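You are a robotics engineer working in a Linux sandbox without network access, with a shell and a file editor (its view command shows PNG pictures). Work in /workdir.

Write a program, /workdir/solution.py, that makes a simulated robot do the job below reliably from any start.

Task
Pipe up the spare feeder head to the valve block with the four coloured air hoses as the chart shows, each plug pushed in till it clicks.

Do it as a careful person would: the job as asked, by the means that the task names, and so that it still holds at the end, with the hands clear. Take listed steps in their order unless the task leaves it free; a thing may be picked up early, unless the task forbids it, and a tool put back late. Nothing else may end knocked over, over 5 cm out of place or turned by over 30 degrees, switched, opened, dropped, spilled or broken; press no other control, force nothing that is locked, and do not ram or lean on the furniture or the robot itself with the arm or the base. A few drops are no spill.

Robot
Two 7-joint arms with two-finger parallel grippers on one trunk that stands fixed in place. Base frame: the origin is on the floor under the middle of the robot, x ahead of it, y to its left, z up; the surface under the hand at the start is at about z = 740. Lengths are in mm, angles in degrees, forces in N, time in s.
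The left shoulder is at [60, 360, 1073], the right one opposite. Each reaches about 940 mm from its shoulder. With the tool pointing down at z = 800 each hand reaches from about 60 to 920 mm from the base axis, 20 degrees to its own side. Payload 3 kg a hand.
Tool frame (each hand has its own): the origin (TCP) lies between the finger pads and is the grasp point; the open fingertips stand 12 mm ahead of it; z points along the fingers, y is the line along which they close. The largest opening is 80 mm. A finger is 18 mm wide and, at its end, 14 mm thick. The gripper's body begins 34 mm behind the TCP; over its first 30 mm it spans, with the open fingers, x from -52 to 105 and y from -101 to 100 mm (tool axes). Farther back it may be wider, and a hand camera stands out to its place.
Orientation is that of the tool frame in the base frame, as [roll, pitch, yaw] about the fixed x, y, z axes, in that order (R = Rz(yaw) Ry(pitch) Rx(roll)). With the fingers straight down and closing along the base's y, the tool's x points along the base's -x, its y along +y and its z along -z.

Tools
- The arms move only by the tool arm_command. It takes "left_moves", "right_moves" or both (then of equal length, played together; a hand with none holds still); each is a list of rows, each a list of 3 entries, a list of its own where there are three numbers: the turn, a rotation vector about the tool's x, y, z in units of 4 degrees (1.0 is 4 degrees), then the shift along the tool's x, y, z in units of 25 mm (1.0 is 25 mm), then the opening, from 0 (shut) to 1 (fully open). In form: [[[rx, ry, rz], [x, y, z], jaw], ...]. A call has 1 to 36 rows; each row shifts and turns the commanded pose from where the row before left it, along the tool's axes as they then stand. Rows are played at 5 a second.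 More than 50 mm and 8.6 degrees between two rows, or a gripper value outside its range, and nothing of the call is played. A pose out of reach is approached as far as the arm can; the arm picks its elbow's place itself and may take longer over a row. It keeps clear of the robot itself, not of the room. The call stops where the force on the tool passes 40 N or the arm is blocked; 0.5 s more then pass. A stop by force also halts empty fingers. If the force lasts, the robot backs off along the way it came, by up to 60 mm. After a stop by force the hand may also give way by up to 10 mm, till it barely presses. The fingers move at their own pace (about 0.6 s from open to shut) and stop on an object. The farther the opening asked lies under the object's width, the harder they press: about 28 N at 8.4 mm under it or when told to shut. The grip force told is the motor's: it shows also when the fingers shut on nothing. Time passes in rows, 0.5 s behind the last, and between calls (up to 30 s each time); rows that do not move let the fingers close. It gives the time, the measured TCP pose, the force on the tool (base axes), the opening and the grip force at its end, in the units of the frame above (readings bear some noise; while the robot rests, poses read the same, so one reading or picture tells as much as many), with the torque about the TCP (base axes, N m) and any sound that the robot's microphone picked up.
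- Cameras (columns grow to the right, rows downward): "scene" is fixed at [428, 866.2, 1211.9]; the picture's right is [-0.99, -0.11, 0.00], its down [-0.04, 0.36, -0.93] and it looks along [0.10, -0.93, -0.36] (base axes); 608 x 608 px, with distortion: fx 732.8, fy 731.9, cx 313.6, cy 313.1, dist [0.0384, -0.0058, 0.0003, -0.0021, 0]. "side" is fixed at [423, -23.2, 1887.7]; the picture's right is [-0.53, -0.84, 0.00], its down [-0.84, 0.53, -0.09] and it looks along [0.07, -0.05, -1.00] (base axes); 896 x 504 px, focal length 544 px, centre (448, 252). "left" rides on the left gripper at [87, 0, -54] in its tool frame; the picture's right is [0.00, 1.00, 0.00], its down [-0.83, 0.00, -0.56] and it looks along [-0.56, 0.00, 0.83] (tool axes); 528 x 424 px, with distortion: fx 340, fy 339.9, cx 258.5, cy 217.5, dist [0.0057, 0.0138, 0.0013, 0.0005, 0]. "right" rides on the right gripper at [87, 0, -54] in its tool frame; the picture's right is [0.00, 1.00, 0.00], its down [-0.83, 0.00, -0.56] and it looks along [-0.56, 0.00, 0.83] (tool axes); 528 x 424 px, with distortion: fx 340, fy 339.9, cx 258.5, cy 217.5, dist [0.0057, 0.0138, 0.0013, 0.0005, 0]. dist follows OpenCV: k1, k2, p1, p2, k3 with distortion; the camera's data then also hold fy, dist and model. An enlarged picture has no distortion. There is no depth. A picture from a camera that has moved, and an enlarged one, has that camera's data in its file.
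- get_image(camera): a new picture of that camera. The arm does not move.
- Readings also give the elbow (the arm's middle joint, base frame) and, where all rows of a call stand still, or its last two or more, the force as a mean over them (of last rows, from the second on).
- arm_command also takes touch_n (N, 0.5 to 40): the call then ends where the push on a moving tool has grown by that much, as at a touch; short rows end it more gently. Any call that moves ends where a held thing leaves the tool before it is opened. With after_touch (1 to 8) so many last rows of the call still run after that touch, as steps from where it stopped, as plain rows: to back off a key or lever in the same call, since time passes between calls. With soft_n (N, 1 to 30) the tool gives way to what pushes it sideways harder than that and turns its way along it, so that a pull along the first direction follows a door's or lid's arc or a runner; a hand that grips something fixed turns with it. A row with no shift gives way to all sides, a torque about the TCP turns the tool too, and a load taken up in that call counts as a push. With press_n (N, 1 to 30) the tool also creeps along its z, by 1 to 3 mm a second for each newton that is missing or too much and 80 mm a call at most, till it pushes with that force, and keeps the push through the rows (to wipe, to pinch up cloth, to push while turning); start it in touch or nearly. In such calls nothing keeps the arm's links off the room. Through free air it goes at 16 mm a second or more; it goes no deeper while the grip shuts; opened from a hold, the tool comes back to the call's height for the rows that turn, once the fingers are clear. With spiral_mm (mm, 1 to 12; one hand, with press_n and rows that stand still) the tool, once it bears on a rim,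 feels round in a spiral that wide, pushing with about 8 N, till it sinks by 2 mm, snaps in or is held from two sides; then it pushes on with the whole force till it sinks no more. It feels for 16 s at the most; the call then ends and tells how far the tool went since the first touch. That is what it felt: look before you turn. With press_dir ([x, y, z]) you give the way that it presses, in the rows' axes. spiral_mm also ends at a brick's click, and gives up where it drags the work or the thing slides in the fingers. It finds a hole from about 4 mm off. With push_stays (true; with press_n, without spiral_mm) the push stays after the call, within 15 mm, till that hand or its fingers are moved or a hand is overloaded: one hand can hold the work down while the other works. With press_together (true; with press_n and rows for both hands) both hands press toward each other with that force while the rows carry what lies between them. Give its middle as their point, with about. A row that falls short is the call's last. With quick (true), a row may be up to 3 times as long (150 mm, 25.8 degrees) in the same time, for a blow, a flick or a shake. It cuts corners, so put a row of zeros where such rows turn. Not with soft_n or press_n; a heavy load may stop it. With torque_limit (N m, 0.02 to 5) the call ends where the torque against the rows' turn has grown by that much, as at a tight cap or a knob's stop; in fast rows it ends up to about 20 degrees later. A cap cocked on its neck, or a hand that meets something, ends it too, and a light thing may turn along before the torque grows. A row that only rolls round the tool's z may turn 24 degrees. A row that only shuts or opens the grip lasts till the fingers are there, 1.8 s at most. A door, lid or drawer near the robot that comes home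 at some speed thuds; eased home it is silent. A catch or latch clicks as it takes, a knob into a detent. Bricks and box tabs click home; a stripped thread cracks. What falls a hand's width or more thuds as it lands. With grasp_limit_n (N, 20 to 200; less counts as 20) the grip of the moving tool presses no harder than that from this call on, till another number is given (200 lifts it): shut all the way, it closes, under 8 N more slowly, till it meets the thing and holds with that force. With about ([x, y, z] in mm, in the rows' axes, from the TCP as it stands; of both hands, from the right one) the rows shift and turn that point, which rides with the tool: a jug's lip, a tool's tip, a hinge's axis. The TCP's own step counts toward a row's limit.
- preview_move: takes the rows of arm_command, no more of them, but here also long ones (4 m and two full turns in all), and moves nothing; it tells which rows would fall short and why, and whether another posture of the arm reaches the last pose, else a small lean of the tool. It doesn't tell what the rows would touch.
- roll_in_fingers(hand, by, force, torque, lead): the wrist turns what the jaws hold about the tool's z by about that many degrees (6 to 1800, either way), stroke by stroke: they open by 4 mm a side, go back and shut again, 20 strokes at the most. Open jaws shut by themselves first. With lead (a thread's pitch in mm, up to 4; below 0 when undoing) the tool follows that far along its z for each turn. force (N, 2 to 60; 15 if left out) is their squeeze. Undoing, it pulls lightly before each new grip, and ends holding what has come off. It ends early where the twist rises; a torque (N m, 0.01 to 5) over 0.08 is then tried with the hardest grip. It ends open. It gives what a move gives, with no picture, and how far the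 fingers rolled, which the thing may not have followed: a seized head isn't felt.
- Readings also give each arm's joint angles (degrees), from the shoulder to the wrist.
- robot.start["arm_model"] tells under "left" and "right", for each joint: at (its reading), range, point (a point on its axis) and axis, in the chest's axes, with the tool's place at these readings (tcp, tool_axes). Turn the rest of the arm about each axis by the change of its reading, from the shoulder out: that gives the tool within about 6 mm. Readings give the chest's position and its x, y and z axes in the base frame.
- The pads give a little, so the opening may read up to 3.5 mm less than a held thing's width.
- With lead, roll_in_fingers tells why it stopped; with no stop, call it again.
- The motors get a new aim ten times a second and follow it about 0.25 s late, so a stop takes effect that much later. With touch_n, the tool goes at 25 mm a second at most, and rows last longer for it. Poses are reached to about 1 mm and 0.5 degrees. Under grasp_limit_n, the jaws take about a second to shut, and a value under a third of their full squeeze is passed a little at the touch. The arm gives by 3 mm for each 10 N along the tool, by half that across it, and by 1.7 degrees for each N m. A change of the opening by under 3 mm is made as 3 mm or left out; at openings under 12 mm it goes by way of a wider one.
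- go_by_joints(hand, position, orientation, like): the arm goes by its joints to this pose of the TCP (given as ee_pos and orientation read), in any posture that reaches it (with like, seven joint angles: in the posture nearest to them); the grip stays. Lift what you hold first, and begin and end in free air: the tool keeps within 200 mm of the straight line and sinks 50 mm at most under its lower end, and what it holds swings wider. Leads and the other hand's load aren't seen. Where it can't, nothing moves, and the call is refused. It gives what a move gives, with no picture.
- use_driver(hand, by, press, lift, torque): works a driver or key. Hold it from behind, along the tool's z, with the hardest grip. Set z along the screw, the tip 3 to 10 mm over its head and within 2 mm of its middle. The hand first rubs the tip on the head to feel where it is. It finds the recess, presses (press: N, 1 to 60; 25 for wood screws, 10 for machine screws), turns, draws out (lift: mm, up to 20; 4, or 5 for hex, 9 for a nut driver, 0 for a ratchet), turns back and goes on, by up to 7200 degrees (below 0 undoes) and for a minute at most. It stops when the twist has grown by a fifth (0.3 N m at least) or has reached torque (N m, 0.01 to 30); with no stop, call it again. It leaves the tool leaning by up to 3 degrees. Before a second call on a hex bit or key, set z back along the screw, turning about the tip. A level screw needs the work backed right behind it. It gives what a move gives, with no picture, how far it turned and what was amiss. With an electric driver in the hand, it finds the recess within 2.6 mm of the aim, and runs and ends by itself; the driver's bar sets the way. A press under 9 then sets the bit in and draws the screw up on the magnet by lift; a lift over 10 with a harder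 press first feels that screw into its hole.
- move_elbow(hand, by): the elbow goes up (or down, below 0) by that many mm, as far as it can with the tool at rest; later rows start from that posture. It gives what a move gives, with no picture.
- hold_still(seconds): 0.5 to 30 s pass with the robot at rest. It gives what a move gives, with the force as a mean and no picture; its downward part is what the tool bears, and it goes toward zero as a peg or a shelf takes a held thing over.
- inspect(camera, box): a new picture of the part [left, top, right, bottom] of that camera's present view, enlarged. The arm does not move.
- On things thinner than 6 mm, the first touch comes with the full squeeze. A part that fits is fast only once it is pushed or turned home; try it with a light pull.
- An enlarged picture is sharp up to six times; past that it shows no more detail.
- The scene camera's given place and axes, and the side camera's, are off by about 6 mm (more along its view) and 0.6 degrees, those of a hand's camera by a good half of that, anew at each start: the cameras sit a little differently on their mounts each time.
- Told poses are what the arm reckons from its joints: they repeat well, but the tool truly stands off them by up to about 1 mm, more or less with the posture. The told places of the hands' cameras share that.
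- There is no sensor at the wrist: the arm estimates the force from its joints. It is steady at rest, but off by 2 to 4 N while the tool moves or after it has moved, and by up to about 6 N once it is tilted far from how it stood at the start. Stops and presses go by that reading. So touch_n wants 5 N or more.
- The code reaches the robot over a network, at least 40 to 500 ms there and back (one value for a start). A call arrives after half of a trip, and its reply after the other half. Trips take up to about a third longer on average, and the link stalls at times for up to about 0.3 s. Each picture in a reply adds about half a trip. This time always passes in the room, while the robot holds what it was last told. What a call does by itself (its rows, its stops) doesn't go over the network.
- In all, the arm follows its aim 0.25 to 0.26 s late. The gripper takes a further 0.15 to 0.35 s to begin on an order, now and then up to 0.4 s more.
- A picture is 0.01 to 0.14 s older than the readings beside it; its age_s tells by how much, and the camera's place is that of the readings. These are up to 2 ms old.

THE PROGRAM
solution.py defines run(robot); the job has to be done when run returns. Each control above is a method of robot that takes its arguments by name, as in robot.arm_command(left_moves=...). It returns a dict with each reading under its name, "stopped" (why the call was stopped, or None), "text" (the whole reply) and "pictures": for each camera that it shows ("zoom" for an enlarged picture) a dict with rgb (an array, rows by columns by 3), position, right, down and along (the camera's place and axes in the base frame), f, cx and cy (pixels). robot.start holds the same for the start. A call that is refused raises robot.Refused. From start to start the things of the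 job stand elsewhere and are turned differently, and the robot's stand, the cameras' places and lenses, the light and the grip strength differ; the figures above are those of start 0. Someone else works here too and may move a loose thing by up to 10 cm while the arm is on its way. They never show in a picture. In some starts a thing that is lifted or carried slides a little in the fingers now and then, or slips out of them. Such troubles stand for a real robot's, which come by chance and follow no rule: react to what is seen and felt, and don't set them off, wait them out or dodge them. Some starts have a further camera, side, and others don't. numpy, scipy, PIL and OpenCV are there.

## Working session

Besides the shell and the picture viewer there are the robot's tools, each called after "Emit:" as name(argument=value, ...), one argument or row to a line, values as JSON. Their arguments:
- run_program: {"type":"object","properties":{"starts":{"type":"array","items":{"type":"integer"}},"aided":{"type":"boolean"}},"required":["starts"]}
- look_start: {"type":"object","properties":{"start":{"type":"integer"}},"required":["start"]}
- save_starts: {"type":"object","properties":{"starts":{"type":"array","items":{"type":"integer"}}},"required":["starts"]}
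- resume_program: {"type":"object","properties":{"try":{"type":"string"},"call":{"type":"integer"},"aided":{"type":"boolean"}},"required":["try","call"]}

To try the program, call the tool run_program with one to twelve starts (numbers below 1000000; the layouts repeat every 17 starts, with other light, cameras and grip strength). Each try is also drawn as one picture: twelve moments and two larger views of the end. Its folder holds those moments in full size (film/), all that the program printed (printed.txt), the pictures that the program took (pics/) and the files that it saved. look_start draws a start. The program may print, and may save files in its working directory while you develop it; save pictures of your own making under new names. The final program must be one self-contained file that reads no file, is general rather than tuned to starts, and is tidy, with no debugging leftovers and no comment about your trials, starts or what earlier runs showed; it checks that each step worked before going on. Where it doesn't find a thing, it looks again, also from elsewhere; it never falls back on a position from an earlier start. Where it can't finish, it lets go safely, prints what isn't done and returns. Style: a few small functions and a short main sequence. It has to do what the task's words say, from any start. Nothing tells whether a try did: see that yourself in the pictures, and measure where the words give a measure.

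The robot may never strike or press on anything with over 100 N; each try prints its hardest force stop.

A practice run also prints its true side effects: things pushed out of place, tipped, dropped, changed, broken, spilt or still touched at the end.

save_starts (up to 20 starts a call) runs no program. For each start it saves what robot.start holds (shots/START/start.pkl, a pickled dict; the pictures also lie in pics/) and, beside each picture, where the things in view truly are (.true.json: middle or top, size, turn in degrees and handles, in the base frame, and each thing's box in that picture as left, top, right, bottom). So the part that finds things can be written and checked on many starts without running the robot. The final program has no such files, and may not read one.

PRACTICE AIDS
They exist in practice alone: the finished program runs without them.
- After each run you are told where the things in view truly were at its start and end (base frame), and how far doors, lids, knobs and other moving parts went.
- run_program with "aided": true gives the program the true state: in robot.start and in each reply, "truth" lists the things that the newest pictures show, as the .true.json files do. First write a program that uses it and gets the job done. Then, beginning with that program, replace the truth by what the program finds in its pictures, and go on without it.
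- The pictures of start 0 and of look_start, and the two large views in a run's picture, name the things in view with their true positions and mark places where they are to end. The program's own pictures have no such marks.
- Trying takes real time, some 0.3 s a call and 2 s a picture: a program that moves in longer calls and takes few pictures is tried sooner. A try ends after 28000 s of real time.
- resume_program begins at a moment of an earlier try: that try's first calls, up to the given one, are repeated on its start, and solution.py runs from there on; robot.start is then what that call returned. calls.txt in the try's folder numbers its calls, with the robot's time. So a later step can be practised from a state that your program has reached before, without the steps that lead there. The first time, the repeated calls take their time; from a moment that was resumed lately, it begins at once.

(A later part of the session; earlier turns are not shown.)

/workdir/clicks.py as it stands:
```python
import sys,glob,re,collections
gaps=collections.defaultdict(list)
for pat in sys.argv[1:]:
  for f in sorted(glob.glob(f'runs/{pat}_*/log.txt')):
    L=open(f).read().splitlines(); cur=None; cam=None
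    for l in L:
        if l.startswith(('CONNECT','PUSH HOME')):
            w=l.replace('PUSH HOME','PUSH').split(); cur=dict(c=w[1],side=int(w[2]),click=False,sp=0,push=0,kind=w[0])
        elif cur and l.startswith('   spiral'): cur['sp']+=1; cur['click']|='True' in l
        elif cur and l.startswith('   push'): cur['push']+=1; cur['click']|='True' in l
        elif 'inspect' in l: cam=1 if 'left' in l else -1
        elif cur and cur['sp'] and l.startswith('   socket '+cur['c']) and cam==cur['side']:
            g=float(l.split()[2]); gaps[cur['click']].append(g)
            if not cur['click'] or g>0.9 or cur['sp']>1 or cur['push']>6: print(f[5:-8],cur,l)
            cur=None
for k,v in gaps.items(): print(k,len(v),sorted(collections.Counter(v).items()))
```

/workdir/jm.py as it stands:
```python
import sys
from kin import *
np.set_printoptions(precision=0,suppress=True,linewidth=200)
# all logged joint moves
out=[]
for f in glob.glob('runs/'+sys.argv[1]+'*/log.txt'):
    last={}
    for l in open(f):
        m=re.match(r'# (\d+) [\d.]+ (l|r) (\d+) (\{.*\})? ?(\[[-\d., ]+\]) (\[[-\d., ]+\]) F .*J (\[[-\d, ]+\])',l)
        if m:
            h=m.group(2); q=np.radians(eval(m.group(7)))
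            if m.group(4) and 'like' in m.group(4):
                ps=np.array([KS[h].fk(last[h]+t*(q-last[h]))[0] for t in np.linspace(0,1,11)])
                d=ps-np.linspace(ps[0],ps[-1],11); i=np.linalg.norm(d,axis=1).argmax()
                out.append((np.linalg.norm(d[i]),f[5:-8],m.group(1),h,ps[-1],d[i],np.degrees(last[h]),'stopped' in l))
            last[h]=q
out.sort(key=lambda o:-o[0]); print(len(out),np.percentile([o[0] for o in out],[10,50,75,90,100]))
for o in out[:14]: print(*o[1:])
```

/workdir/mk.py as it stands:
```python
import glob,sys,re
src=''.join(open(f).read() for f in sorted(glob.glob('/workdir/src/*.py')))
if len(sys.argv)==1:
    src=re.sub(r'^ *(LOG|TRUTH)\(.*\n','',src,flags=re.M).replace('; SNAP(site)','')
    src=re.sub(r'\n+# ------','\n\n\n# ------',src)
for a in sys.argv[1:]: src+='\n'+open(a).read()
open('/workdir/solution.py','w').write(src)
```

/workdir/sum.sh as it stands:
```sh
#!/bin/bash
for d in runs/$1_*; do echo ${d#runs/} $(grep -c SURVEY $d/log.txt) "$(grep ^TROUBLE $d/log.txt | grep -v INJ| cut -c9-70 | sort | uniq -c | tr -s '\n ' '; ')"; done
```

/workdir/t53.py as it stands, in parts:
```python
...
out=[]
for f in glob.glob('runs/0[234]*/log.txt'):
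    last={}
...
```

Emit:
run_program(
  starts=[517,510,511,512,513,516,518,522,523,524,525,526],
)

```text
start 517: the program crashed; ended at 60 s after 47 calls; force stops 0; side effects: none; picture: runs/053_start517/film.png
truly, at the start (base frame, mm): red air hose middle [360.0, -181.0, 743.0]; red hose plug middle [454.0, -106.0, 747.0], turned -73.0 degrees; red hose plug middle [480.0, -192.0, 747.0], turned -73.0 degrees; blue air hose middle [516.0, 210.0, 743.0]; blue hose plug middle [608.0, 287.0, 747.0], turned -72.0 degrees; blue hose plug middle [637.0, 202.0, 747.0], turned -72.0 degrees; yellow air hose middle [400.0, 11.0, 743.0]; yellow hose plug middle [514.0, 50.0, 747.0], turned -93.0 degrees; yellow hose plug middle [510.0, -39.0, 747.0], turned -93.0 degrees; green air hose middle [390.0, -371.0, 743.0]; green hose plug middle [504.0, -333.0, 747.0], turned -93.0 degrees; green hose plug middle [499.0, -422.0, 747.0], turned -93.0 degrees; hose chart middle [807.0, -167.0, 913.0], turned -94.0 degrees
truly, at the end (base frame, mm): red air hose middle [360.0, -181.0, 743.0]; red hose plug middle [454.0, -106.0, 747.0], turned -73.0 degrees; red hose plug middle [480.0, -192.0, 747.0], turned -73.0 degrees; blue air hose middle [516.0, 210.0, 743.0]; blue hose plug middle [608.0, 287.0, 747.0], turned -72.0 degrees; blue hose plug middle [637.0, 202.0, 747.0], turned -72.0 degrees; yellow air hose middle [400.0, 11.0, 743.0]; yellow hose plug middle [514.0, 50.0, 747.0], turned -93.0 degrees; yellow hose plug middle [510.0, -39.0, 747.0], turned -93.0 degrees; green air hose middle [390.0, -371.0, 743.0]; green hose plug middle [504.0, -333.0, 747.0], turned -93.0 degrees; green hose plug middle [499.0, -422.0, 747.0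], turned -93.0 degrees; hose chart middle [807.0, -167.0, 913.0], turned -94.0 degrees
Traceback (most recent call last):
  File "solution.py", line 1083, in run
    SPY=_Spy(robot); _run(SPY)
                     ~~~~^^^^^
  File "solution.py", line 1049, in run
    site = Site(arms, blocks, read_chart(arms, bench_frame(blocks)))
                              ~~~~~~~~~~^^^^^^^^^^^^^^^^^^^^^^^^^^^
  File "solution.py", line 438, in read_chart
    arm.rise(rest_pose(arm, bench))
             ^^^^^^^^^
NameError: name 'rest_pose' is not defined

start 510: the program crashed; ended at 56 s after 45 calls; force stops 0; side effects: none; picture: runs/053_start510/film.png
truly, at the start (base frame, mm): red air hose middle [479.0, -89.0, 743.0]; red hose plug middle [600.0, -83.0, 747.0], turned -109.0 degrees; red hose plug middle [570.0, -168.0, 747.0], turned -109.0 degrees; blue air hose middle [529.0, 296.0, 743.0]; blue hose plug middle [636.0, 241.0, 747.0], turned -139.0 degrees; blue hose plug middle [567.0, 182.0, 747.0], turned -139.0 degrees; yellow air hose middle [460.0, 48.0, 743.0]; yellow hose plug middle [579.0, 62.0, 747.0], turned -105.0 degrees; yellow hose plug middle [556.0, -25.0, 747.0], turned -105.0 degrees; green air hose middle [392.0, -397.0, 743.0]; green hose plug middle [495.0, -333.0, 747.0], turned -80.0 degrees; green hose plug middle [510.0, -422.0, 747.0], turned -80.0 degrees; hose chart middle [866.0, -222.0, 913.0], turned -117.0 degrees
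truly, at the end (base frame, mm): red air hose middle [479.0, -89.0, 743.0]; red hose plug middle [600.0, -83.0, 747.0], turned -109.0 degrees; red hose plug middle [570.0, -168.0, 747.0], turned -109.0 degrees; blue air hose middle [529.0, 296.0, 743.0]; blue hose plug middle [636.0, 241.0, 747.0], turned -139.0 degrees; blue hose plug middle [567.0, 182.0, 747.0], turned -139.0 degrees; yellow air hose middle [460.0, 48.0, 743.0]; yellow hose plug middle [579.0, 62.0, 747.0], turned -105.0 degrees; yellow hose plug middle [556.0, -25.0, 747.0], turned -105.0 degrees; green air hose middle [392.0, -397.0, 743.0]; green hose plug middle [495.0, -333.0, 747.0], turned -80.0 degrees; green hose plug middle [510.0, -422.0, 747.0], turned -80.0 degrees; hose chart middle [866.0, -222.0, 913.0], turned -117.0 degrees
Traceback (most recent call last):
  File "solution.py", line 1083, in run
    SPY=_Spy(robot); _run(SPY)
                     ~~~~^^^^^
  File "solution.py", line 1049, in run
    site = Site(arms, blocks, read_chart(arms, bench_frame(blocks)))
                              ~~~~~~~~~~^^^^^^^^^^^^^^^^^^^^^^^^^^^
  File "solution.py", line 438, in read_chart
    arm.rise(rest_pose(arm, bench))
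             ^^^^^^^^^
NameError: name 'rest_pose' is not defined

start 511: the program crashed; ended at 79 s after 47 calls; force stops 0; side effects: none; picture: runs/053_start511/film.png
truly, at the start (base frame, mm): red air hose middle [378.0, -35.0, 743.0]; red hose plug middle [497.0, -47.0, 747.0], turned -118.0 degrees; red hose plug middle [455.0, -127.0, 747.0], turned -118.0 degrees; blue air hose middle [288.0, 437.0, 743.0]; blue hose plug middle [408.0, 424.0, 747.0], turned -118.0 degrees; blue hose plug middle [366.0, 345.0, 747.0], turned -118.0 degrees; yellow air hose middle [305.0, 257.0, 743.0]; yellow hose plug middle [425.0, 250.0, 747.0], turned -115.0 degrees; yellow hose plug middle [387.0, 168.0, 747.0], turned -115.0 degrees; green air hose middle [382.0, -312.0, 743.0]; green hose plug middle [451.0, -214.0, 747.0], turned -57.0 degrees; green hose plug middle [500.0, -289.0, 747.0], turned -57.0 degrees; hose chart middle [802.0, 13.0, 913.0], turned -97.0 degrees
truly, at the end (base frame, mm): red air hose middle [378.0, -35.0, 743.0]; red hose plug middle [497.0, -47.0, 747.0], turned -118.0 degrees; red hose plug middle [455.0, -127.0, 747.0], turned -118.0 degrees; blue air hose middle [288.0, 437.0, 743.0]; blue hose plug middle [408.0, 424.0, 747.0], turned -118.0 degrees; blue hose plug middle [366.0, 345.0, 747.0], turned -118.0 degrees; yellow air hose middle [305.0, 257.0, 743.0]; yellow hose plug middle [425.0, 250.0, 747.0], turned -115.0 degrees; yellow hose plug middle [387.0, 168.0, 747.0], turned -115.0 degrees; green air hose middle [382.0, -312.0, 743.0]; green hose plug middle [451.0, -214.0, 747.0], turned -57.0 degrees; green hose plug middle [500.0, -289.0, 747.0], turned -57.0 degrees; hose chart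 middle [802.0, 13.0, 913.0], turned -97.0 degrees
Traceback (most recent call last):
  File "solution.py", line 1083, in run
    SPY=_Spy(robot); _run(SPY)
                     ~~~~^^^^^
  File "solution.py", line 1049, in run
    site = Site(arms, blocks, read_chart(arms, bench_frame(blocks)))
                              ~~~~~~~~~~^^^^^^^^^^^^^^^^^^^^^^^^^^^
  File "solution.py", line 438, in read_chart
    arm.rise(rest_pose(arm, bench))
             ^^^^^^^^^
NameError: name 'rest_pose' is not defined

start 512: the program crashed; ended at 56 s after 47 calls; force stops 0; side effects: none; picture: runs/053_start512/film.png
truly, at the start (base frame, mm): red air hose middle [479.0, 153.0, 743.0]; red hose plug middle [595.0, 184.0, 747.0], turned -98.0 degrees; red hose plug middle [585.0, 95.0, 747.0], turned -97.0 degrees; blue air hose middle [448.0, 527.0, 743.0]; blue hose plug middle [569.0, 527.0, 747.0], turned -112.0 degrees; blue hose plug middle [535.0, 444.0, 747.0], turned -112.0 degrees; yellow air hose middle [367.0, 209.0, 744.0]; yellow hose plug middle [474.0, 280.0, 747.0], turned -75.0 degrees; yellow hose plug middle [483.0, 171.0, 748.0], turned -85.0 degrees; green air hose middle [542.0, -97.0, 743.0]; green hose plug middle [659.0, -72.0, 747.0], turned -100.0 degrees; green hose plug middle [644.0, -161.0, 747.0], turned -100.0 degrees; hose chart middle [869.0, 212.0, 913.0], turned -83.0 degrees
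truly, at the end (base frame, mm): red air hose middle [479.0, 153.0, 743.0]; red hose plug middle [595.0, 184.0, 747.0], turned -98.0 degrees; red hose plug middle [585.0, 95.0, 747.0], turned -97.0 degrees; blue air hose middle [448.0, 527.0, 743.0]; blue hose plug middle [569.0, 527.0, 747.0], turned -112.0 degrees; blue hose plug middle [535.0, 444.0, 747.0], turned -112.0 degrees; yellow air hose middle [367.0, 209.0, 744.0]; yellow hose plug middle [474.0, 280.0, 747.0], turned -75.0 degrees; yellow hose plug middle [483.0, 171.0, 748.0], turned -85.0 degrees; green air hose middle [542.0, -97.0, 743.0]; green hose plug middle [659.0, -72.0, 747.0], turned -100.0 degrees; green hose plug middle [644.0, -161.0, 747.0], turned -100.0 degrees; hose chart middle [869.0, 212.0, 913.0], turned -83.0 degrees
Traceback (most recent call last):
  File "solution.py", line 1083, in run
    SPY=_Spy(robot); _run(SPY)
                     ~~~~^^^^^
  File "solution.py", line 1049, in run
    site = Site(arms, blocks, read_chart(arms, bench_frame(blocks)))
                              ~~~~~~~~~~^^^^^^^^^^^^^^^^^^^^^^^^^^^
  File "solution.py", line 438, in read_chart
    arm.rise(rest_pose(arm, bench))
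             ^^^^^^^^^
NameError: name 'rest_pose' is not defined

start 513: the program crashed; ended at 68 s after 45 calls; force stops 0; side effects: none; picture: runs/053_start513/film.png
truly, at the start (base frame, mm): red air hose middle [475.0, -28.0, 743.0]; red hose plug middle [595.0, -27.0, 747.0], turned -111.0 degrees; red hose plug middle [562.0, -110.0, 747.0], turned -111.0 degrees; blue air hose middle [313.0, 415.0, 741.0]; blue hose plug middle [433.0, 413.0, 747.0], turned -112.0 degrees; blue hose plug middle [399.0, 331.0, 747.0], turned -112.0 degrees; yellow air hose middle [486.0, 221.0, 743.0]; yellow hose plug middle [568.0, 309.0, 747.0], turned -65.0 degrees; yellow hose plug middle [606.0, 228.0, 747.0], turned -65.0 degrees; green air hose middle [584.0, -181.0, 743.0]; green hose plug middle [698.0, -145.0, 747.0], turned -94.0 degrees; green hose plug middle [692.0, -234.0, 747.0], turned -94.0 degrees; hose chart middle [910.0, 37.0, 913.0], turned -94.0 degrees
truly, at the end (base frame, mm): red air hose middle [475.0, -28.0, 743.0]; red hose plug middle [595.0, -27.0, 747.0], turned -111.0 degrees; red hose plug middle [562.0, -110.0, 747.0], turned -111.0 degrees; blue air hose middle [313.0, 415.0, 741.0]; blue hose plug middle [433.0, 413.0, 747.0], turned -112.0 degrees; blue hose plug middle [399.0, 331.0, 747.0], turned -112.0 degrees; yellow air hose middle [486.0, 221.0, 743.0]; yellow hose plug middle [568.0, 309.0, 747.0], turned -65.0 degrees; yellow hose plug middle [606.0, 228.0, 747.0], turned -65.0 degrees; green air hose middle [584.0, -181.0, 743.0]; green hose plug middle [698.0, -145.0, 747.0], turned -94.0 degrees; green hose plug middle [692.0, -234.0, 747.0], turned -94.0 degrees; hose chart middle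 [910.0, 37.0, 913.0], turned -94.0 degrees
Traceback (most recent call last):
  File "solution.py", line 1083, in run
    SPY=_Spy(robot); _run(SPY)
                     ~~~~^^^^^
  File "solution.py", line 1049, in run
    site = Site(arms, blocks, read_chart(arms, bench_frame(blocks)))
                              ~~~~~~~~~~^^^^^^^^^^^^^^^^^^^^^^^^^^^
  File "solution.py", line 438, in read_chart
    arm.rise(rest_pose(arm, bench))
             ^^^^^^^^^
NameError: name 'rest_pose' is not defined

start 516: the program crashed; ended at 73 s after 49 calls; force stops 0; side effects: none; picture: runs/053_start516/film.png
truly, at the start (base frame, mm): red air hose middle [365.0, -186.0, 743.0]; red hose plug middle [464.0, -117.0, 747.0], turned -77.0 degrees; red hose plug middle [484.0, -205.0, 747.0], turned -77.0 degrees; blue air hose middle [350.0, 428.0, 743.0]; blue hose plug middle [470.0, 416.0, 747.0], turned -117.0 degrees; blue hose plug middle [429.0, 337.0, 747.0], turned -117.0 degrees; yellow air hose middle [288.0, 150.0, 743.0]; yellow hose plug middle [404.0, 182.0, 747.0], turned -96.0 degrees; yellow hose plug middle [395.0, 93.0, 747.0], turned -96.0 degrees; green air hose middle [343.0, -309.0, 743.0]; green hose plug middle [462.0, -292.0, 747.0], turned -103.0 degrees; green hose plug middle [441.0, -379.0, 747.0], turned -103.0 degrees; hose chart middle [814.0, -71.0, 913.0], turned -92.0 degrees
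truly, at the end (base frame, mm): red air hose middle [365.0, -186.0, 743.0]; red hose plug middle [464.0, -117.0, 747.0], turned -77.0 degrees; red hose plug middle [484.0, -205.0, 747.0], turned -77.0 degrees; blue air hose middle [350.0, 428.0, 743.0]; blue hose plug middle [470.0, 416.0, 747.0], turned -117.0 degrees; blue hose plug middle [429.0, 337.0, 747.0], turned -117.0 degrees; yellow air hose middle [288.0, 150.0, 743.0]; yellow hose plug middle [404.0, 182.0, 747.0], turned -96.0 degrees; yellow hose plug middle [395.0, 93.0, 747.0], turned -96.0 degrees; green air hose middle [343.0, -309.0, 743.0]; green hose plug middle [462.0, -292.0, 747.0], turned -103.0 degrees; green hose plug middle [441.0, -379.0, 747.0], turned -103.0 degrees
Traceback (most recent call last):
  File "solution.py", line 1083, in run
    SPY=_Spy(robot); _run(SPY)
                     ~~~~^^^^^
  File "solution.py", line 1049, in run
    site = Site(arms, blocks, read_chart(arms, bench_frame(blocks)))
                              ~~~~~~~~~~^^^^^^^^^^^^^^^^^^^^^^^^^^^
  File "solution.py", line 438, in read_chart
    arm.rise(rest_pose(arm, bench))
             ^^^^^^^^^
NameError: name 'rest_pose' is not defined

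start 518: the program crashed; ended at 76 s after 47 calls; force stops 0; side effects: none; picture: runs/053_start518/film.png
truly, at the start (base frame, mm): red air hose middle [398.0, -357.0, 743.0]; red hose plug middle [504.0, -302.0, 747.0], turned -83.0 degrees; red hose plug middle [515.0, -391.0, 747.0], turned -83.0 degrees; blue air hose middle [383.0, 120.0, 741.0]; blue hose plug middle [499.0, 152.0, 747.0], turned -96.0 degrees; blue hose plug middle [489.0, 63.0, 747.0], turned -96.0 degrees; yellow air hose middle [495.0, -86.0, 743.0]; yellow hose plug middle [616.0, -81.0, 747.0], turned -109.0 degrees; yellow hose plug middle [586.0, -166.0, 747.0], turned -109.0 degrees; green air hose middle [321.0, -483.0, 743.0]; green hose plug middle [422.0, -418.0, 747.0], turned -79.0 degrees; green hose plug middle [439.0, -506.0, 747.0], turned -79.0 degrees; hose chart middle [793.0, -217.0, 913.0], turned -102.0 degrees
truly, at the end (base frame, mm): red air hose middle [398.0, -357.0, 743.0]; red hose plug middle [504.0, -302.0, 747.0], turned -83.0 degrees; red hose plug middle [515.0, -391.0, 747.0], turned -83.0 degrees; blue air hose middle [383.0, 120.0, 741.0]; blue hose plug middle [499.0, 152.0, 747.0], turned -96.0 degrees; blue hose plug middle [489.0, 63.0, 747.0], turned -96.0 degrees; yellow air hose middle [495.0, -86.0, 743.0]; yellow hose plug middle [616.0, -81.0, 747.0], turned -109.0 degrees; yellow hose plug middle [586.0, -166.0, 747.0], turned -109.0 degrees; green air hose middle [321.0, -483.0, 743.0]; green hose plug middle [422.0, -418.0, 747.0], turned -79.0 degrees; green hose plug middle [439.0, -506.0, 747.0], turned -79.0 degrees; hose chart middle [793.0, -217.0, 913.0], turned -102.0 degrees
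Traceback (most recent call last):
  File "solution.py", line 1083, in run
    SPY=_Spy(robot); _run(SPY)
                     ~~~~^^^^^
  File "solution.py", line 1049, in run
    site = Site(arms, blocks, read_chart(arms, bench_frame(blocks)))
                              ~~~~~~~~~~^^^^^^^^^^^^^^^^^^^^^^^^^^^
  File "solution.py", line 438, in read_chart
    arm.rise(rest_pose(arm, bench))
             ^^^^^^^^^
NameError: name 'rest_pose' is not defined

start 522: the program crashed; ended at 64 s after 45 calls; force stops 0; side effects: none; picture: runs/053_start522/film.png
truly, at the start (base frame, mm): red air hose middle [502.0, -175.0, 743.0]; red hose plug middle [571.0, -76.0, 747.0], turned -57.0 degrees; red hose plug middle [620.0, -152.0, 747.0], turned -57.0 degrees; blue air hose middle [362.0, 334.0, 743.0]; blue hose plug middle [474.0, 378.0, 747.0], turned -90.0 degrees; blue hose plug middle [474.0, 288.0, 747.0], turned -90.0 degrees; yellow air hose middle [480.0, 146.0, 743.0]; yellow hose plug middle [587.0, 203.0, 747.0], turned -83.0 degrees; yellow hose plug middle [597.0, 114.0, 747.0], turned -83.0 degrees; green air hose middle [594.0, -385.0, 743.0]; green hose plug middle [648.0, -278.0, 747.0], turned -49.0 degrees; green hose plug middle [707.0, -345.0, 747.0], turned -49.0 degrees; hose chart middle [885.0, -2.0, 913.0], turned -67.0 degrees
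truly, at the end (base frame, mm): red air hose middle [502.0, -175.0, 743.0]; red hose plug middle [571.0, -76.0, 747.0], turned -57.0 degrees; red hose plug middle [620.0, -152.0, 747.0], turned -57.0 degrees; blue air hose middle [362.0, 334.0, 743.0]; blue hose plug middle [474.0, 378.0, 747.0], turned -90.0 degrees; blue hose plug middle [474.0, 288.0, 747.0], turned -90.0 degrees; yellow air hose middle [480.0, 146.0, 743.0]; yellow hose plug middle [587.0, 203.0, 747.0], turned -83.0 degrees; yellow hose plug middle [597.0, 114.0, 747.0], turned -83.0 degrees; green air hose middle [594.0, -385.0, 743.0]; green hose plug middle [648.0, -278.0, 747.0], turned -49.0 degrees; green hose plug middle [707.0, -345.0, 747.0], turned -49.0 degrees; hose chart middle [885.0, -2.0, 913.0], turned -67.0 degrees
Traceback (most recent call last):
  File "solution.py", line 1083, in run
    SPY=_Spy(robot); _run(SPY)
                     ~~~~^^^^^
  File "solution.py", line 1049, in run
    site = Site(arms, blocks, read_chart(arms, bench_frame(blocks)))
                              ~~~~~~~~~~^^^^^^^^^^^^^^^^^^^^^^^^^^^
  File "solution.py", line 438, in read_chart
    arm.rise(rest_pose(arm, bench))
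             ^^^^^^^^^
NameError: name 'rest_pose' is not defined

start 523: the program crashed; ended at 52 s after 45 calls; force stops 0; side effects: none; picture: runs/053_start523/film.png
truly, at the start (base frame, mm): red air hose middle [642.0, -79.0, 743.0]; red hose plug middle [744.0, -14.0, 747.0], turned -79.0 degrees; red hose plug middle [760.0, -102.0, 747.0], turned -79.0 degrees; blue air hose middle [432.0, 360.0, 743.0]; blue hose plug middle [553.0, 358.0, 747.0], turned -113.0 degrees; blue hose plug middle [518.0, 275.0, 747.0], turned -113.0 degrees; yellow air hose middle [520.0, 7.0, 743.0]; yellow hose plug middle [604.0, 94.0, 747.0], turned -66.0 degrees; yellow hose plug middle [641.0, 12.0, 747.0], turned -66.0 degrees; green air hose middle [587.0, -229.0, 743.0]; green hose plug middle [706.0, -212.0, 747.0], turned -104.0 degrees; green hose plug middle [685.0, -299.0, 747.0], turned -104.0 degrees
truly, at the end (base frame, mm): red air hose middle [642.0, -79.0, 743.0]; red hose plug middle [744.0, -14.0, 747.0], turned -79.0 degrees; red hose plug middle [760.0, -102.0, 747.0], turned -79.0 degrees; blue air hose middle [432.0, 360.0, 743.0]; blue hose plug middle [553.0, 358.0, 747.0], turned -113.0 degrees; blue hose plug middle [518.0, 275.0, 747.0], turned -113.0 degrees; yellow air hose middle [520.0, 7.0, 743.0]; yellow hose plug middle [604.0, 94.0, 747.0], turned -66.0 degrees; yellow hose plug middle [641.0, 12.0, 747.0], turned -66.0 degrees; green air hose middle [587.0, -229.0, 743.0]; green hose plug middle [706.0, -212.0, 747.0], turned -104.0 degrees; green hose plug middle [685.0, -299.0, 747.0], turned -104.0 degrees; hose chart middle [1001.0, 100.0, 913.0], turned -74.0 degrees
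Traceback (most recent call last):
  File "solution.py", line 1083, in run
    SPY=_Spy(robot); _run(SPY)
                     ~~~~^^^^^
  File "solution.py", line 1049, in run
    site = Site(arms, blocks, read_chart(arms, bench_frame(blocks)))
                              ~~~~~~~~~~^^^^^^^^^^^^^^^^^^^^^^^^^^^
  File "solution.py", line 438, in read_chart
    arm.rise(rest_pose(arm, bench))
             ^^^^^^^^^
NameError: name 'rest_pose' is not defined

start 524: the program crashed; ended at 69 s after 48 calls; force stops 0; side effects: none; picture: runs/053_start524/film.png
truly, at the start (base frame, mm): red air hose middle [395.0, 2.0, 743.0]; red hose plug middle [481.0, 86.0, 747.0], turned -68.0 degrees; red hose plug middle [515.0, 3.0, 747.0], turned -68.0 degrees; blue air hose middle [448.0, 289.0, 743.0]; blue hose plug middle [495.0, 400.0, 747.0], turned -45.0 degrees; blue hose plug middle [559.0, 337.0, 747.0], turned -45.0 degrees; yellow air hose middle [385.0, 153.0, 744.0]; yellow hose plug middle [445.0, 257.0, 748.0], turned -52.0 degrees; yellow hose plug middle [501.0, 187.0, 747.0], turned -51.0 degrees; green air hose middle [393.0, -233.0, 743.0]; green hose plug middle [478.0, -147.0, 747.0], turned -66.0 degrees; green hose plug middle [514.0, -230.0, 747.0], turned -66.0 degrees; hose chart middle [777.0, 49.0, 913.0], turned -84.0 degrees
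truly, at the end (base frame, mm): red air hose middle [395.0, 2.0, 743.0]; red hose plug middle [481.0, 86.0, 747.0], turned -68.0 degrees; red hose plug middle [515.0, 3.0, 747.0], turned -68.0 degrees; blue air hose middle [448.0, 289.0, 743.0]; blue hose plug middle [495.0, 400.0, 747.0], turned -45.0 degrees; blue hose plug middle [559.0, 337.0, 747.0], turned -45.0 degrees; yellow air hose middle [385.0, 153.0, 744.0]; yellow hose plug middle [445.0, 257.0, 748.0], turned -52.0 degrees; yellow hose plug middle [501.0, 187.0, 747.0], turned -51.0 degrees; green air hose middle [393.0, -233.0, 743.0]; green hose plug middle [478.0, -147.0, 747.0], turned -66.0 degrees; green hose plug middle [514.0, -230.0, 747.0], turned -66.0 degrees; hose chart middle [777.0, 49.0, 913.0], turned -84.0 degrees
Traceback (most recent call last):
  File "solution.py", line 1083, in run
    SPY=_Spy(robot); _run(SPY)
                     ~~~~^^^^^
  File "solution.py", line 1049, in run
    site = Site(arms, blocks, read_chart(arms, bench_frame(blocks)))
                              ~~~~~~~~~~^^^^^^^^^^^^^^^^^^^^^^^^^^^
  File "solution.py", line 438, in read_chart
    arm.rise(rest_pose(arm, bench))
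             ^^^^^^^^^
NameError: name 'rest_pose' is not defined

start 525: the program crashed; ended at 54 s after 45 calls; force stops 0; side effects: none; picture: runs/053_start525/film.png
truly, at the start (base frame, mm): red air hose middle [473.0, -77.0, 743.0]; red hose plug middle [593.0, -63.0, 747.0], turned -105.0 degrees; red hose plug middle [570.0, -149.0, 747.0], turned -105.0 degrees; blue air hose middle [467.0, 279.0, 743.0]; blue hose plug middle [553.0, 364.0, 747.0], turned -67.0 degrees; blue hose plug middle [587.0, 281.0, 747.0], turned -67.0 degrees; yellow air hose middle [354.0, -9.0, 740.0]; yellow hose plug middle [457.0, 55.0, 747.0], turned -79.0 degrees; yellow hose plug middle [471.0, -34.0, 748.0], turned -80.0 degrees; green air hose middle [629.0, -305.0, 743.0]; green hose plug middle [750.0, -296.0, 747.0], turned -108.0 degrees; green hose plug middle [722.0, -382.0, 747.0], turned -108.0 degrees; hose chart middle [903.0, 119.0, 913.0], turned -79.0 degrees
truly, at the end (base frame, mm): red air hose middle [473.0, -77.0, 743.0]; red hose plug middle [593.0, -63.0, 747.0], turned -105.0 degrees; red hose plug middle [570.0, -149.0, 747.0], turned -105.0 degrees; blue air hose middle [467.0, 279.0, 743.0]; blue hose plug middle [553.0, 364.0, 747.0], turned -67.0 degrees; blue hose plug middle [587.0, 281.0, 747.0], turned -67.0 degrees; yellow air hose middle [354.0, -9.0, 740.0]; yellow hose plug middle [457.0, 55.0, 747.0], turned -79.0 degrees; yellow hose plug middle [471.0, -34.0, 748.0], turned -80.0 degrees; green air hose middle [629.0, -305.0, 743.0]; green hose plug middle [750.0, -296.0, 747.0], turned -108.0 degrees; green hose plug middle [722.0, -382.0, 747.0], turned -108.0 degrees; hose chart middle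 [903.0, 119.0, 913.0], turned -79.0 degrees
Traceback (most recent call last):
  File "solution.py", line 1083, in run
    SPY=_Spy(robot); _run(SPY)
                     ~~~~^^^^^
  File "solution.py", line 1049, in run
    site = Site(arms, blocks, read_chart(arms, bench_frame(blocks)))
                              ~~~~~~~~~~^^^^^^^^^^^^^^^^^^^^^^^^^^^
  File "solution.py", line 438, in read_chart
    arm.rise(rest_pose(arm, bench))
             ^^^^^^^^^
NameError: name 'rest_pose' is not defined

start 526: the program crashed; ended at 53 s after 45 calls; force stops 0; side effects: none; picture: runs/053_start526/film.png
truly, at the start (base frame, mm): red air hose middle [540.0, 20.0, 743.0]; red hose plug middle [660.0, 8.0, 747.0], turned -118.0 degrees; red hose plug middle [618.0, -72.0, 747.0], turned -118.0 degrees; blue air hose middle [601.0, 272.0, 743.0]; blue hose plug middle [672.0, 369.0, 747.0], turned -58.0 degrees; blue hose plug middle [719.0, 292.0, 747.0], turned -58.0 degrees; yellow air hose middle [410.0, 52.0, 744.0]; yellow hose plug middle [489.0, 142.0, 747.0], turned -63.0 degrees; yellow hose plug middle [531.0, 61.0, 748.0], turned -64.0 degrees; green air hose middle [419.0, -296.0, 743.0]; green hose plug middle [504.0, -211.0, 747.0], turned -67.0 degrees; green hose plug middle [539.0, -294.0, 747.0], turned -67.0 degrees
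truly, at the end (base frame, mm): red air hose middle [540.0, 20.0, 743.0]; red hose plug middle [660.0, 8.0, 747.0], turned -118.0 degrees; red hose plug middle [618.0, -72.0, 747.0], turned -118.0 degrees; blue air hose middle [601.0, 272.0, 743.0]; blue hose plug middle [672.0, 369.0, 747.0], turned -58.0 degrees; blue hose plug middle [719.0, 292.0, 747.0], turned -58.0 degrees; yellow air hose middle [410.0, 52.0, 744.0]; yellow hose plug middle [489.0, 142.0, 747.0], turned -63.0 degrees; yellow hose plug middle [531.0, 61.0, 748.0], turned -64.0 degrees; green air hose middle [419.0, -296.0, 743.0]; green hose plug middle [504.0, -211.0, 747.0], turned -67.0 degrees; green hose plug middle [539.0, -294.0, 747.0], turned -67.0 degrees; hose chart middle [870.0, -116.0, 913.0], turned -91.0 degrees
Traceback (most recent call last):
  File "solution.py", line 1083, in run
    SPY=_Spy(robot); _run(SPY)
                     ~~~~^^^^^
  File "solution.py", line 1049, in run
    site = Site(arms, blocks, read_chart(arms, bench_frame(blocks)))
                              ~~~~~~~~~~^^^^^^^^^^^^^^^^^^^^^^^^^^^
  File "solution.py", line 438, in read_chart
    arm.rise(rest_pose(arm, bench))
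             ^^^^^^^^^
NameError: name 'rest_pose' is not defined
```

```bash
cd /workdir && python3 mk.py; N=$(ls runs | tail -1 | cut -c1-3); ./sum.sh $N; python3 clicks.py $N; sed -e "s#runs/0\[234\]\*#runs/'+sys.argv[1]+'*#" -e '3,7d' -e '1i import sys' t53.py > jm.py; python3 jm.py $N | head -8
```

```text
053_start510 0 
053_start511 0 
053_start512 0 
053_start513 0 
053_start516 0 
053_start517 0 
053_start518 0 
053_start522 0 
053_start523 0 
053_start524 0 
053_start525 0 
053_start526 0 
7 [ 28. 103. 115. 140. 175.]
053_start524 26 l [ 456.  307. 1113.] [  62.   83. -141.] [ 118.   36. -109.  157.  -60.  -20.   89.] False
053_start517 42 r [ 437. -339. 1108.] [  -9.  -12. -116.] [ 118.   29. -125.  126.   18.   97.  -16.] False
053_start516 25 l [ 423.  243. 1111.] [  -6.   10. -112.] [ 128.   30. -124.  125.   23.   98.   -6.] False
053_start518 42 r [ 465. -381. 1113.] [  -7.   -8. -102.] [ 102.   29. -116.  121.   21.   98.  -12.] False
053_start516 44 r [ 425. -196. 1109.] [ -0.  -9. -95.] [ 136.   23. -123.  122.   22.   97.    3.] False
053_start511 25 l [ 451.  311. 1107.] [-6.  4. 31.] [ 75. -29. -60. 124. -14.  95.  27.] False
053_start512 25 l [ 479.  356. 1105.] [-3.  1. 21.] [ 68. -18. -63. 119.  -8.  94.  22.] False
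```

```bash
cd /workdir && ls -la . src && cat ed.py && cat mk.py && grep -n "rest_pose\|overview\|park(" src/*.py
```

```text
.:
total 1744
drwxr-xr-x  11 agent agent    4096 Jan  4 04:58 .
drwxr-xr-x  22 root  root     4096 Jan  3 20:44 ..
drwxr-xr-x   2 agent agent    4096 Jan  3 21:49 __pycache__
-rw-r--r--   1 agent agent    2789 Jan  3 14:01 base.py
-rw-r--r--   1 agent agent     802 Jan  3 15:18 classify.py
-rw-r--r--   1 agent agent     972 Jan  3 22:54 clicks.py
-rw-r--r--   1 agent agent     250 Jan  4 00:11 crop.py
-rw-r--r--   1 agent agent    1541 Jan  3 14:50 dev.py
-rw-r--r--   1 agent agent     132 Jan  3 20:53 ed.py
-rwxr-xr-x   1 agent agent     179 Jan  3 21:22 ev.sh
-rw-r--r--   1 agent agent     727 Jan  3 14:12 exp1.py
-rw-r--r--   1 agent agent    4819 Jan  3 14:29 exp2.py
-rw-r--r--   1 agent agent    1073 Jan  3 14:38 exp3.py
-rw-r--r--   1 agent agent     641 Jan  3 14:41 exp4.py
-rw-r--r--   1 agent agent   49569 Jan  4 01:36 final_037.py
-rw-r--r--   1 agent agent   49874 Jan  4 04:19 final_048.py
-rw-r--r--   1 agent agent    1261 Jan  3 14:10 frames.pkl
-rw-r--r--   1 agent agent    1268 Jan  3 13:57 geo.py
-rwxr-xr-x   1 agent agent      96 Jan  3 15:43 hl.sh
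-rw-r--r--   1 agent agent     721 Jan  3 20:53 inject.py
-rw-r--r--   1 agent agent     903 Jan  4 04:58 jm.py
-rw-r--r--   1 agent agent    2499 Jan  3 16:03 kin.py
-rw-r--r--   1 agent agent     475 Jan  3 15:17 maps.py
-rw-r--r--   1 agent agent     849 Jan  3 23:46 margins.py
-rw-r--r--   1 agent agent     345 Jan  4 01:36 mk.py
-rw-r--r--   1 agent agent    1006 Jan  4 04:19 mkres.py
-rw-r--r--   1 agent agent     701 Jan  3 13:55 montage.py
-rw-r--r--   1 agent agent     203 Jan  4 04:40 null.py
drwxr-xr-x   2 agent agent    4096 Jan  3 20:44 pics
-rw-r--r--   1 agent agent    1213 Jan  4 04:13 resume.py
drwxr-xr-x 200 agent agent    4096 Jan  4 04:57 runs
-rw-r--r--   1 agent agent    1486 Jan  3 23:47 scramble.py
-rw-r--r--   1 agent agent     413 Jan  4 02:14 seq.py
-rw-r--r--   1 agent agent     559 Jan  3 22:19 shed.py
drwxr-xr-x 119 agent agent    4096 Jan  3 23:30 shots
-rw-r--r--   1 agent agent     669 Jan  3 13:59 show.py
-rw-r--r--   1 agent agent   50332 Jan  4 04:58 solution.py
drwxr-xr-x   2 agent agent    4096 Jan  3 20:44 src
drwxr-xr-x   2 agent agent    4096 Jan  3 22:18 src_024_backup
drwxr-xr-x   2 agent agent    4096 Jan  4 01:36 src_036_backup
drwxr-xr-x   3 agent agent    4096 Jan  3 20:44 start0
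-rwxr-xr-x   1 agent agent     178 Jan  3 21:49 sum.sh
-rw-r--r--   1 agent agent     173 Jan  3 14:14 t1.py
-rw-r--r--   1 agent agent     341 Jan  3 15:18 t10.py
-rw-r--r--   1 agent agent     468 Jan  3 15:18 t11.py
-rw-r--r--   1 agent agent     461 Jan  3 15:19 t12.py
-rw-r--r--   1 agent agent    1668 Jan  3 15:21 t13.py
-rw-r--r--   1 agent agent    1033 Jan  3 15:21 t14.py
-rw-r--r--   1 agent agent     723 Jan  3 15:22 t15.py
-rw-r--r--   1 agent agent    1471 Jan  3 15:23 t16.py
-rw-r--r--   1 agent agent     640 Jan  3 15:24 t17.py
-rw-r--r--   1 agent agent     426 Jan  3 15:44 t18.py
-rw-r--r--   1 agent agent    1415 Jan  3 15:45 t19.py
-rw-r--r--   1 agent agent     836 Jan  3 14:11 t2.py
-rw-r--r--   1 agent agent    1426 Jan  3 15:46 t20.py
-rw-r--r--   1 agent agent    1646 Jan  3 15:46 t21.py
-rw-r--r--   1 agent agent     235 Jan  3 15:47 t22.py
-rw-r--r--   1 agent agent     892 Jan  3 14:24 t3.py
-rw-r--r--   1 agent agent 1102102 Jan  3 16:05 t30.pkl
-rw-r--r--   1 agent agent    1814 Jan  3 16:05 t30.py
-rw-r--r--   1 agent agent    1121 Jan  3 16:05 t31.py
-rw-r--r--   1 agent agent     487 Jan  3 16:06 t32.py
-rw-r--r--   1 agent agent     788 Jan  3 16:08 t33.py
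-rw-r--r--   1 agent agent  186624 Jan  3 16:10 t34.pkl
-rw-r--r--   1 agent agent    1073 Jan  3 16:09 t34.py
-rw-r--r--   1 agent agent    1263 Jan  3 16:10 t35.py
-rw-r--r--   1 agent agent     195 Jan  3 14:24 t4.py
-rw-r--r--   1 agent agent     667 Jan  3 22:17 t40.py
-rw-r--r--   1 agent agent     997 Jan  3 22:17 t41.py
-rw-r--r--   1 agent agent     780 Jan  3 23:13 t42.py
-rw-r--r--   1 agent agent    1333 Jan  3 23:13 t43.py
-rw-r--r--   1 agent agent     986 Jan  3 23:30 t44.py
-rw-r--r--   1 agent agent     567 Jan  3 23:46 t45.py
-rw-r--r--   1 agent agent    1025 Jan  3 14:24 t5.py
-rw-r--r--   1 agent agent     493 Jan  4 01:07 t50.py
-rw-r--r--   1 agent agent    1013 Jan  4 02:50 t51.py
-rw-r--r--   1 agent agent     564 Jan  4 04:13 t52.py
-rw-r--r--   1 agent agent    1272 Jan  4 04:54 t53.py
-rw-r--r--   1 agent agent    1111 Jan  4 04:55 t54.py
-rw-r--r--   1 agent agent     930 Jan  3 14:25 t6.py
-rw-r--r--   1 agent agent    1170 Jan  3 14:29 t7.py
-rw-r--r--   1 agent agent    1023 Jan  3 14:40 t8.py
-rw-r--r--   1 agent agent    1128 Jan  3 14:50 t9.py
drwxr-xr-x   2 agent agent    4096 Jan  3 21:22 v
-rw-r--r--   1 agent agent    2654 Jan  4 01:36 wrap.py

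src:
total 76
drwxr-xr-x  2 agent agent 4096 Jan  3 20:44 .
drwxr-xr-x 11 agent agent 4096 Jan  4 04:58 ..
-rw-r--r--  1 agent agent 1598 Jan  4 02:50 a_head.py
-rw-r--r--  1 agent agent 3349 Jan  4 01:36 b_view.py
-rw-r--r--  1 agent agent 3773 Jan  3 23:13 c_blocks.py
-rw-r--r--  1 agent agent 7047 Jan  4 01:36 d_arm.py
-rw-r--r--  1 agent agent 3732 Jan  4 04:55 e_find.py
-rw-r--r--  1 agent agent 1408 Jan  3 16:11 f_chart.py
-rw-r--r--  1 agent agent 4562 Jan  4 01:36 g_plugs.py
-rw-r--r--  1 agent agent 8049 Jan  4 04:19 h_survey.py
-rw-r--r--  1 agent agent 4816 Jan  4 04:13 i_plan.py
-rw-r--r--  1 agent agent 9256 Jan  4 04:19 j_moves.py
-rw-r--r--  1 agent agent 3796 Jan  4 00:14 k_main.py
def sub(f,a,b):
    f='/workdir/src/'+f; s=open(f).read(); assert s.count(a)==1,(f,a,s.count(a)); open(f,'w').write(s.replace(a,b))
import glob,sys,re
src=''.join(open(f).read() for f in sorted(glob.glob('/workdir/src/*.py')))
if len(sys.argv)==1:
    src=re.sub(r'^ *(LOG|TRUTH)\(.*\n','',src,flags=re.M).replace('; SNAP(site)','')
    src=re.sub(r'\n+# ------','\n\n\n# ------',src)
for a in sys.argv[1:]: src+='\n'+open(a).read()
open('/workdir/solution.py','w').write(src)
src/e_find.py:24:def overview(arm, bench, inward=-110, outward=220):
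src/e_find.py:29:def park(arm, bench):
src/e_find.py:41:        park(arm, bench)
src/e_find.py:50:        arm.rise(overview(arm, bench))
src/e_find.py:51:        park(arm, bench)
src/f_chart.py:25:        arm.rise(rest_pose(arm, bench))
src/h_survey.py:148:            rest = rest_pose(other, self.bench)
```

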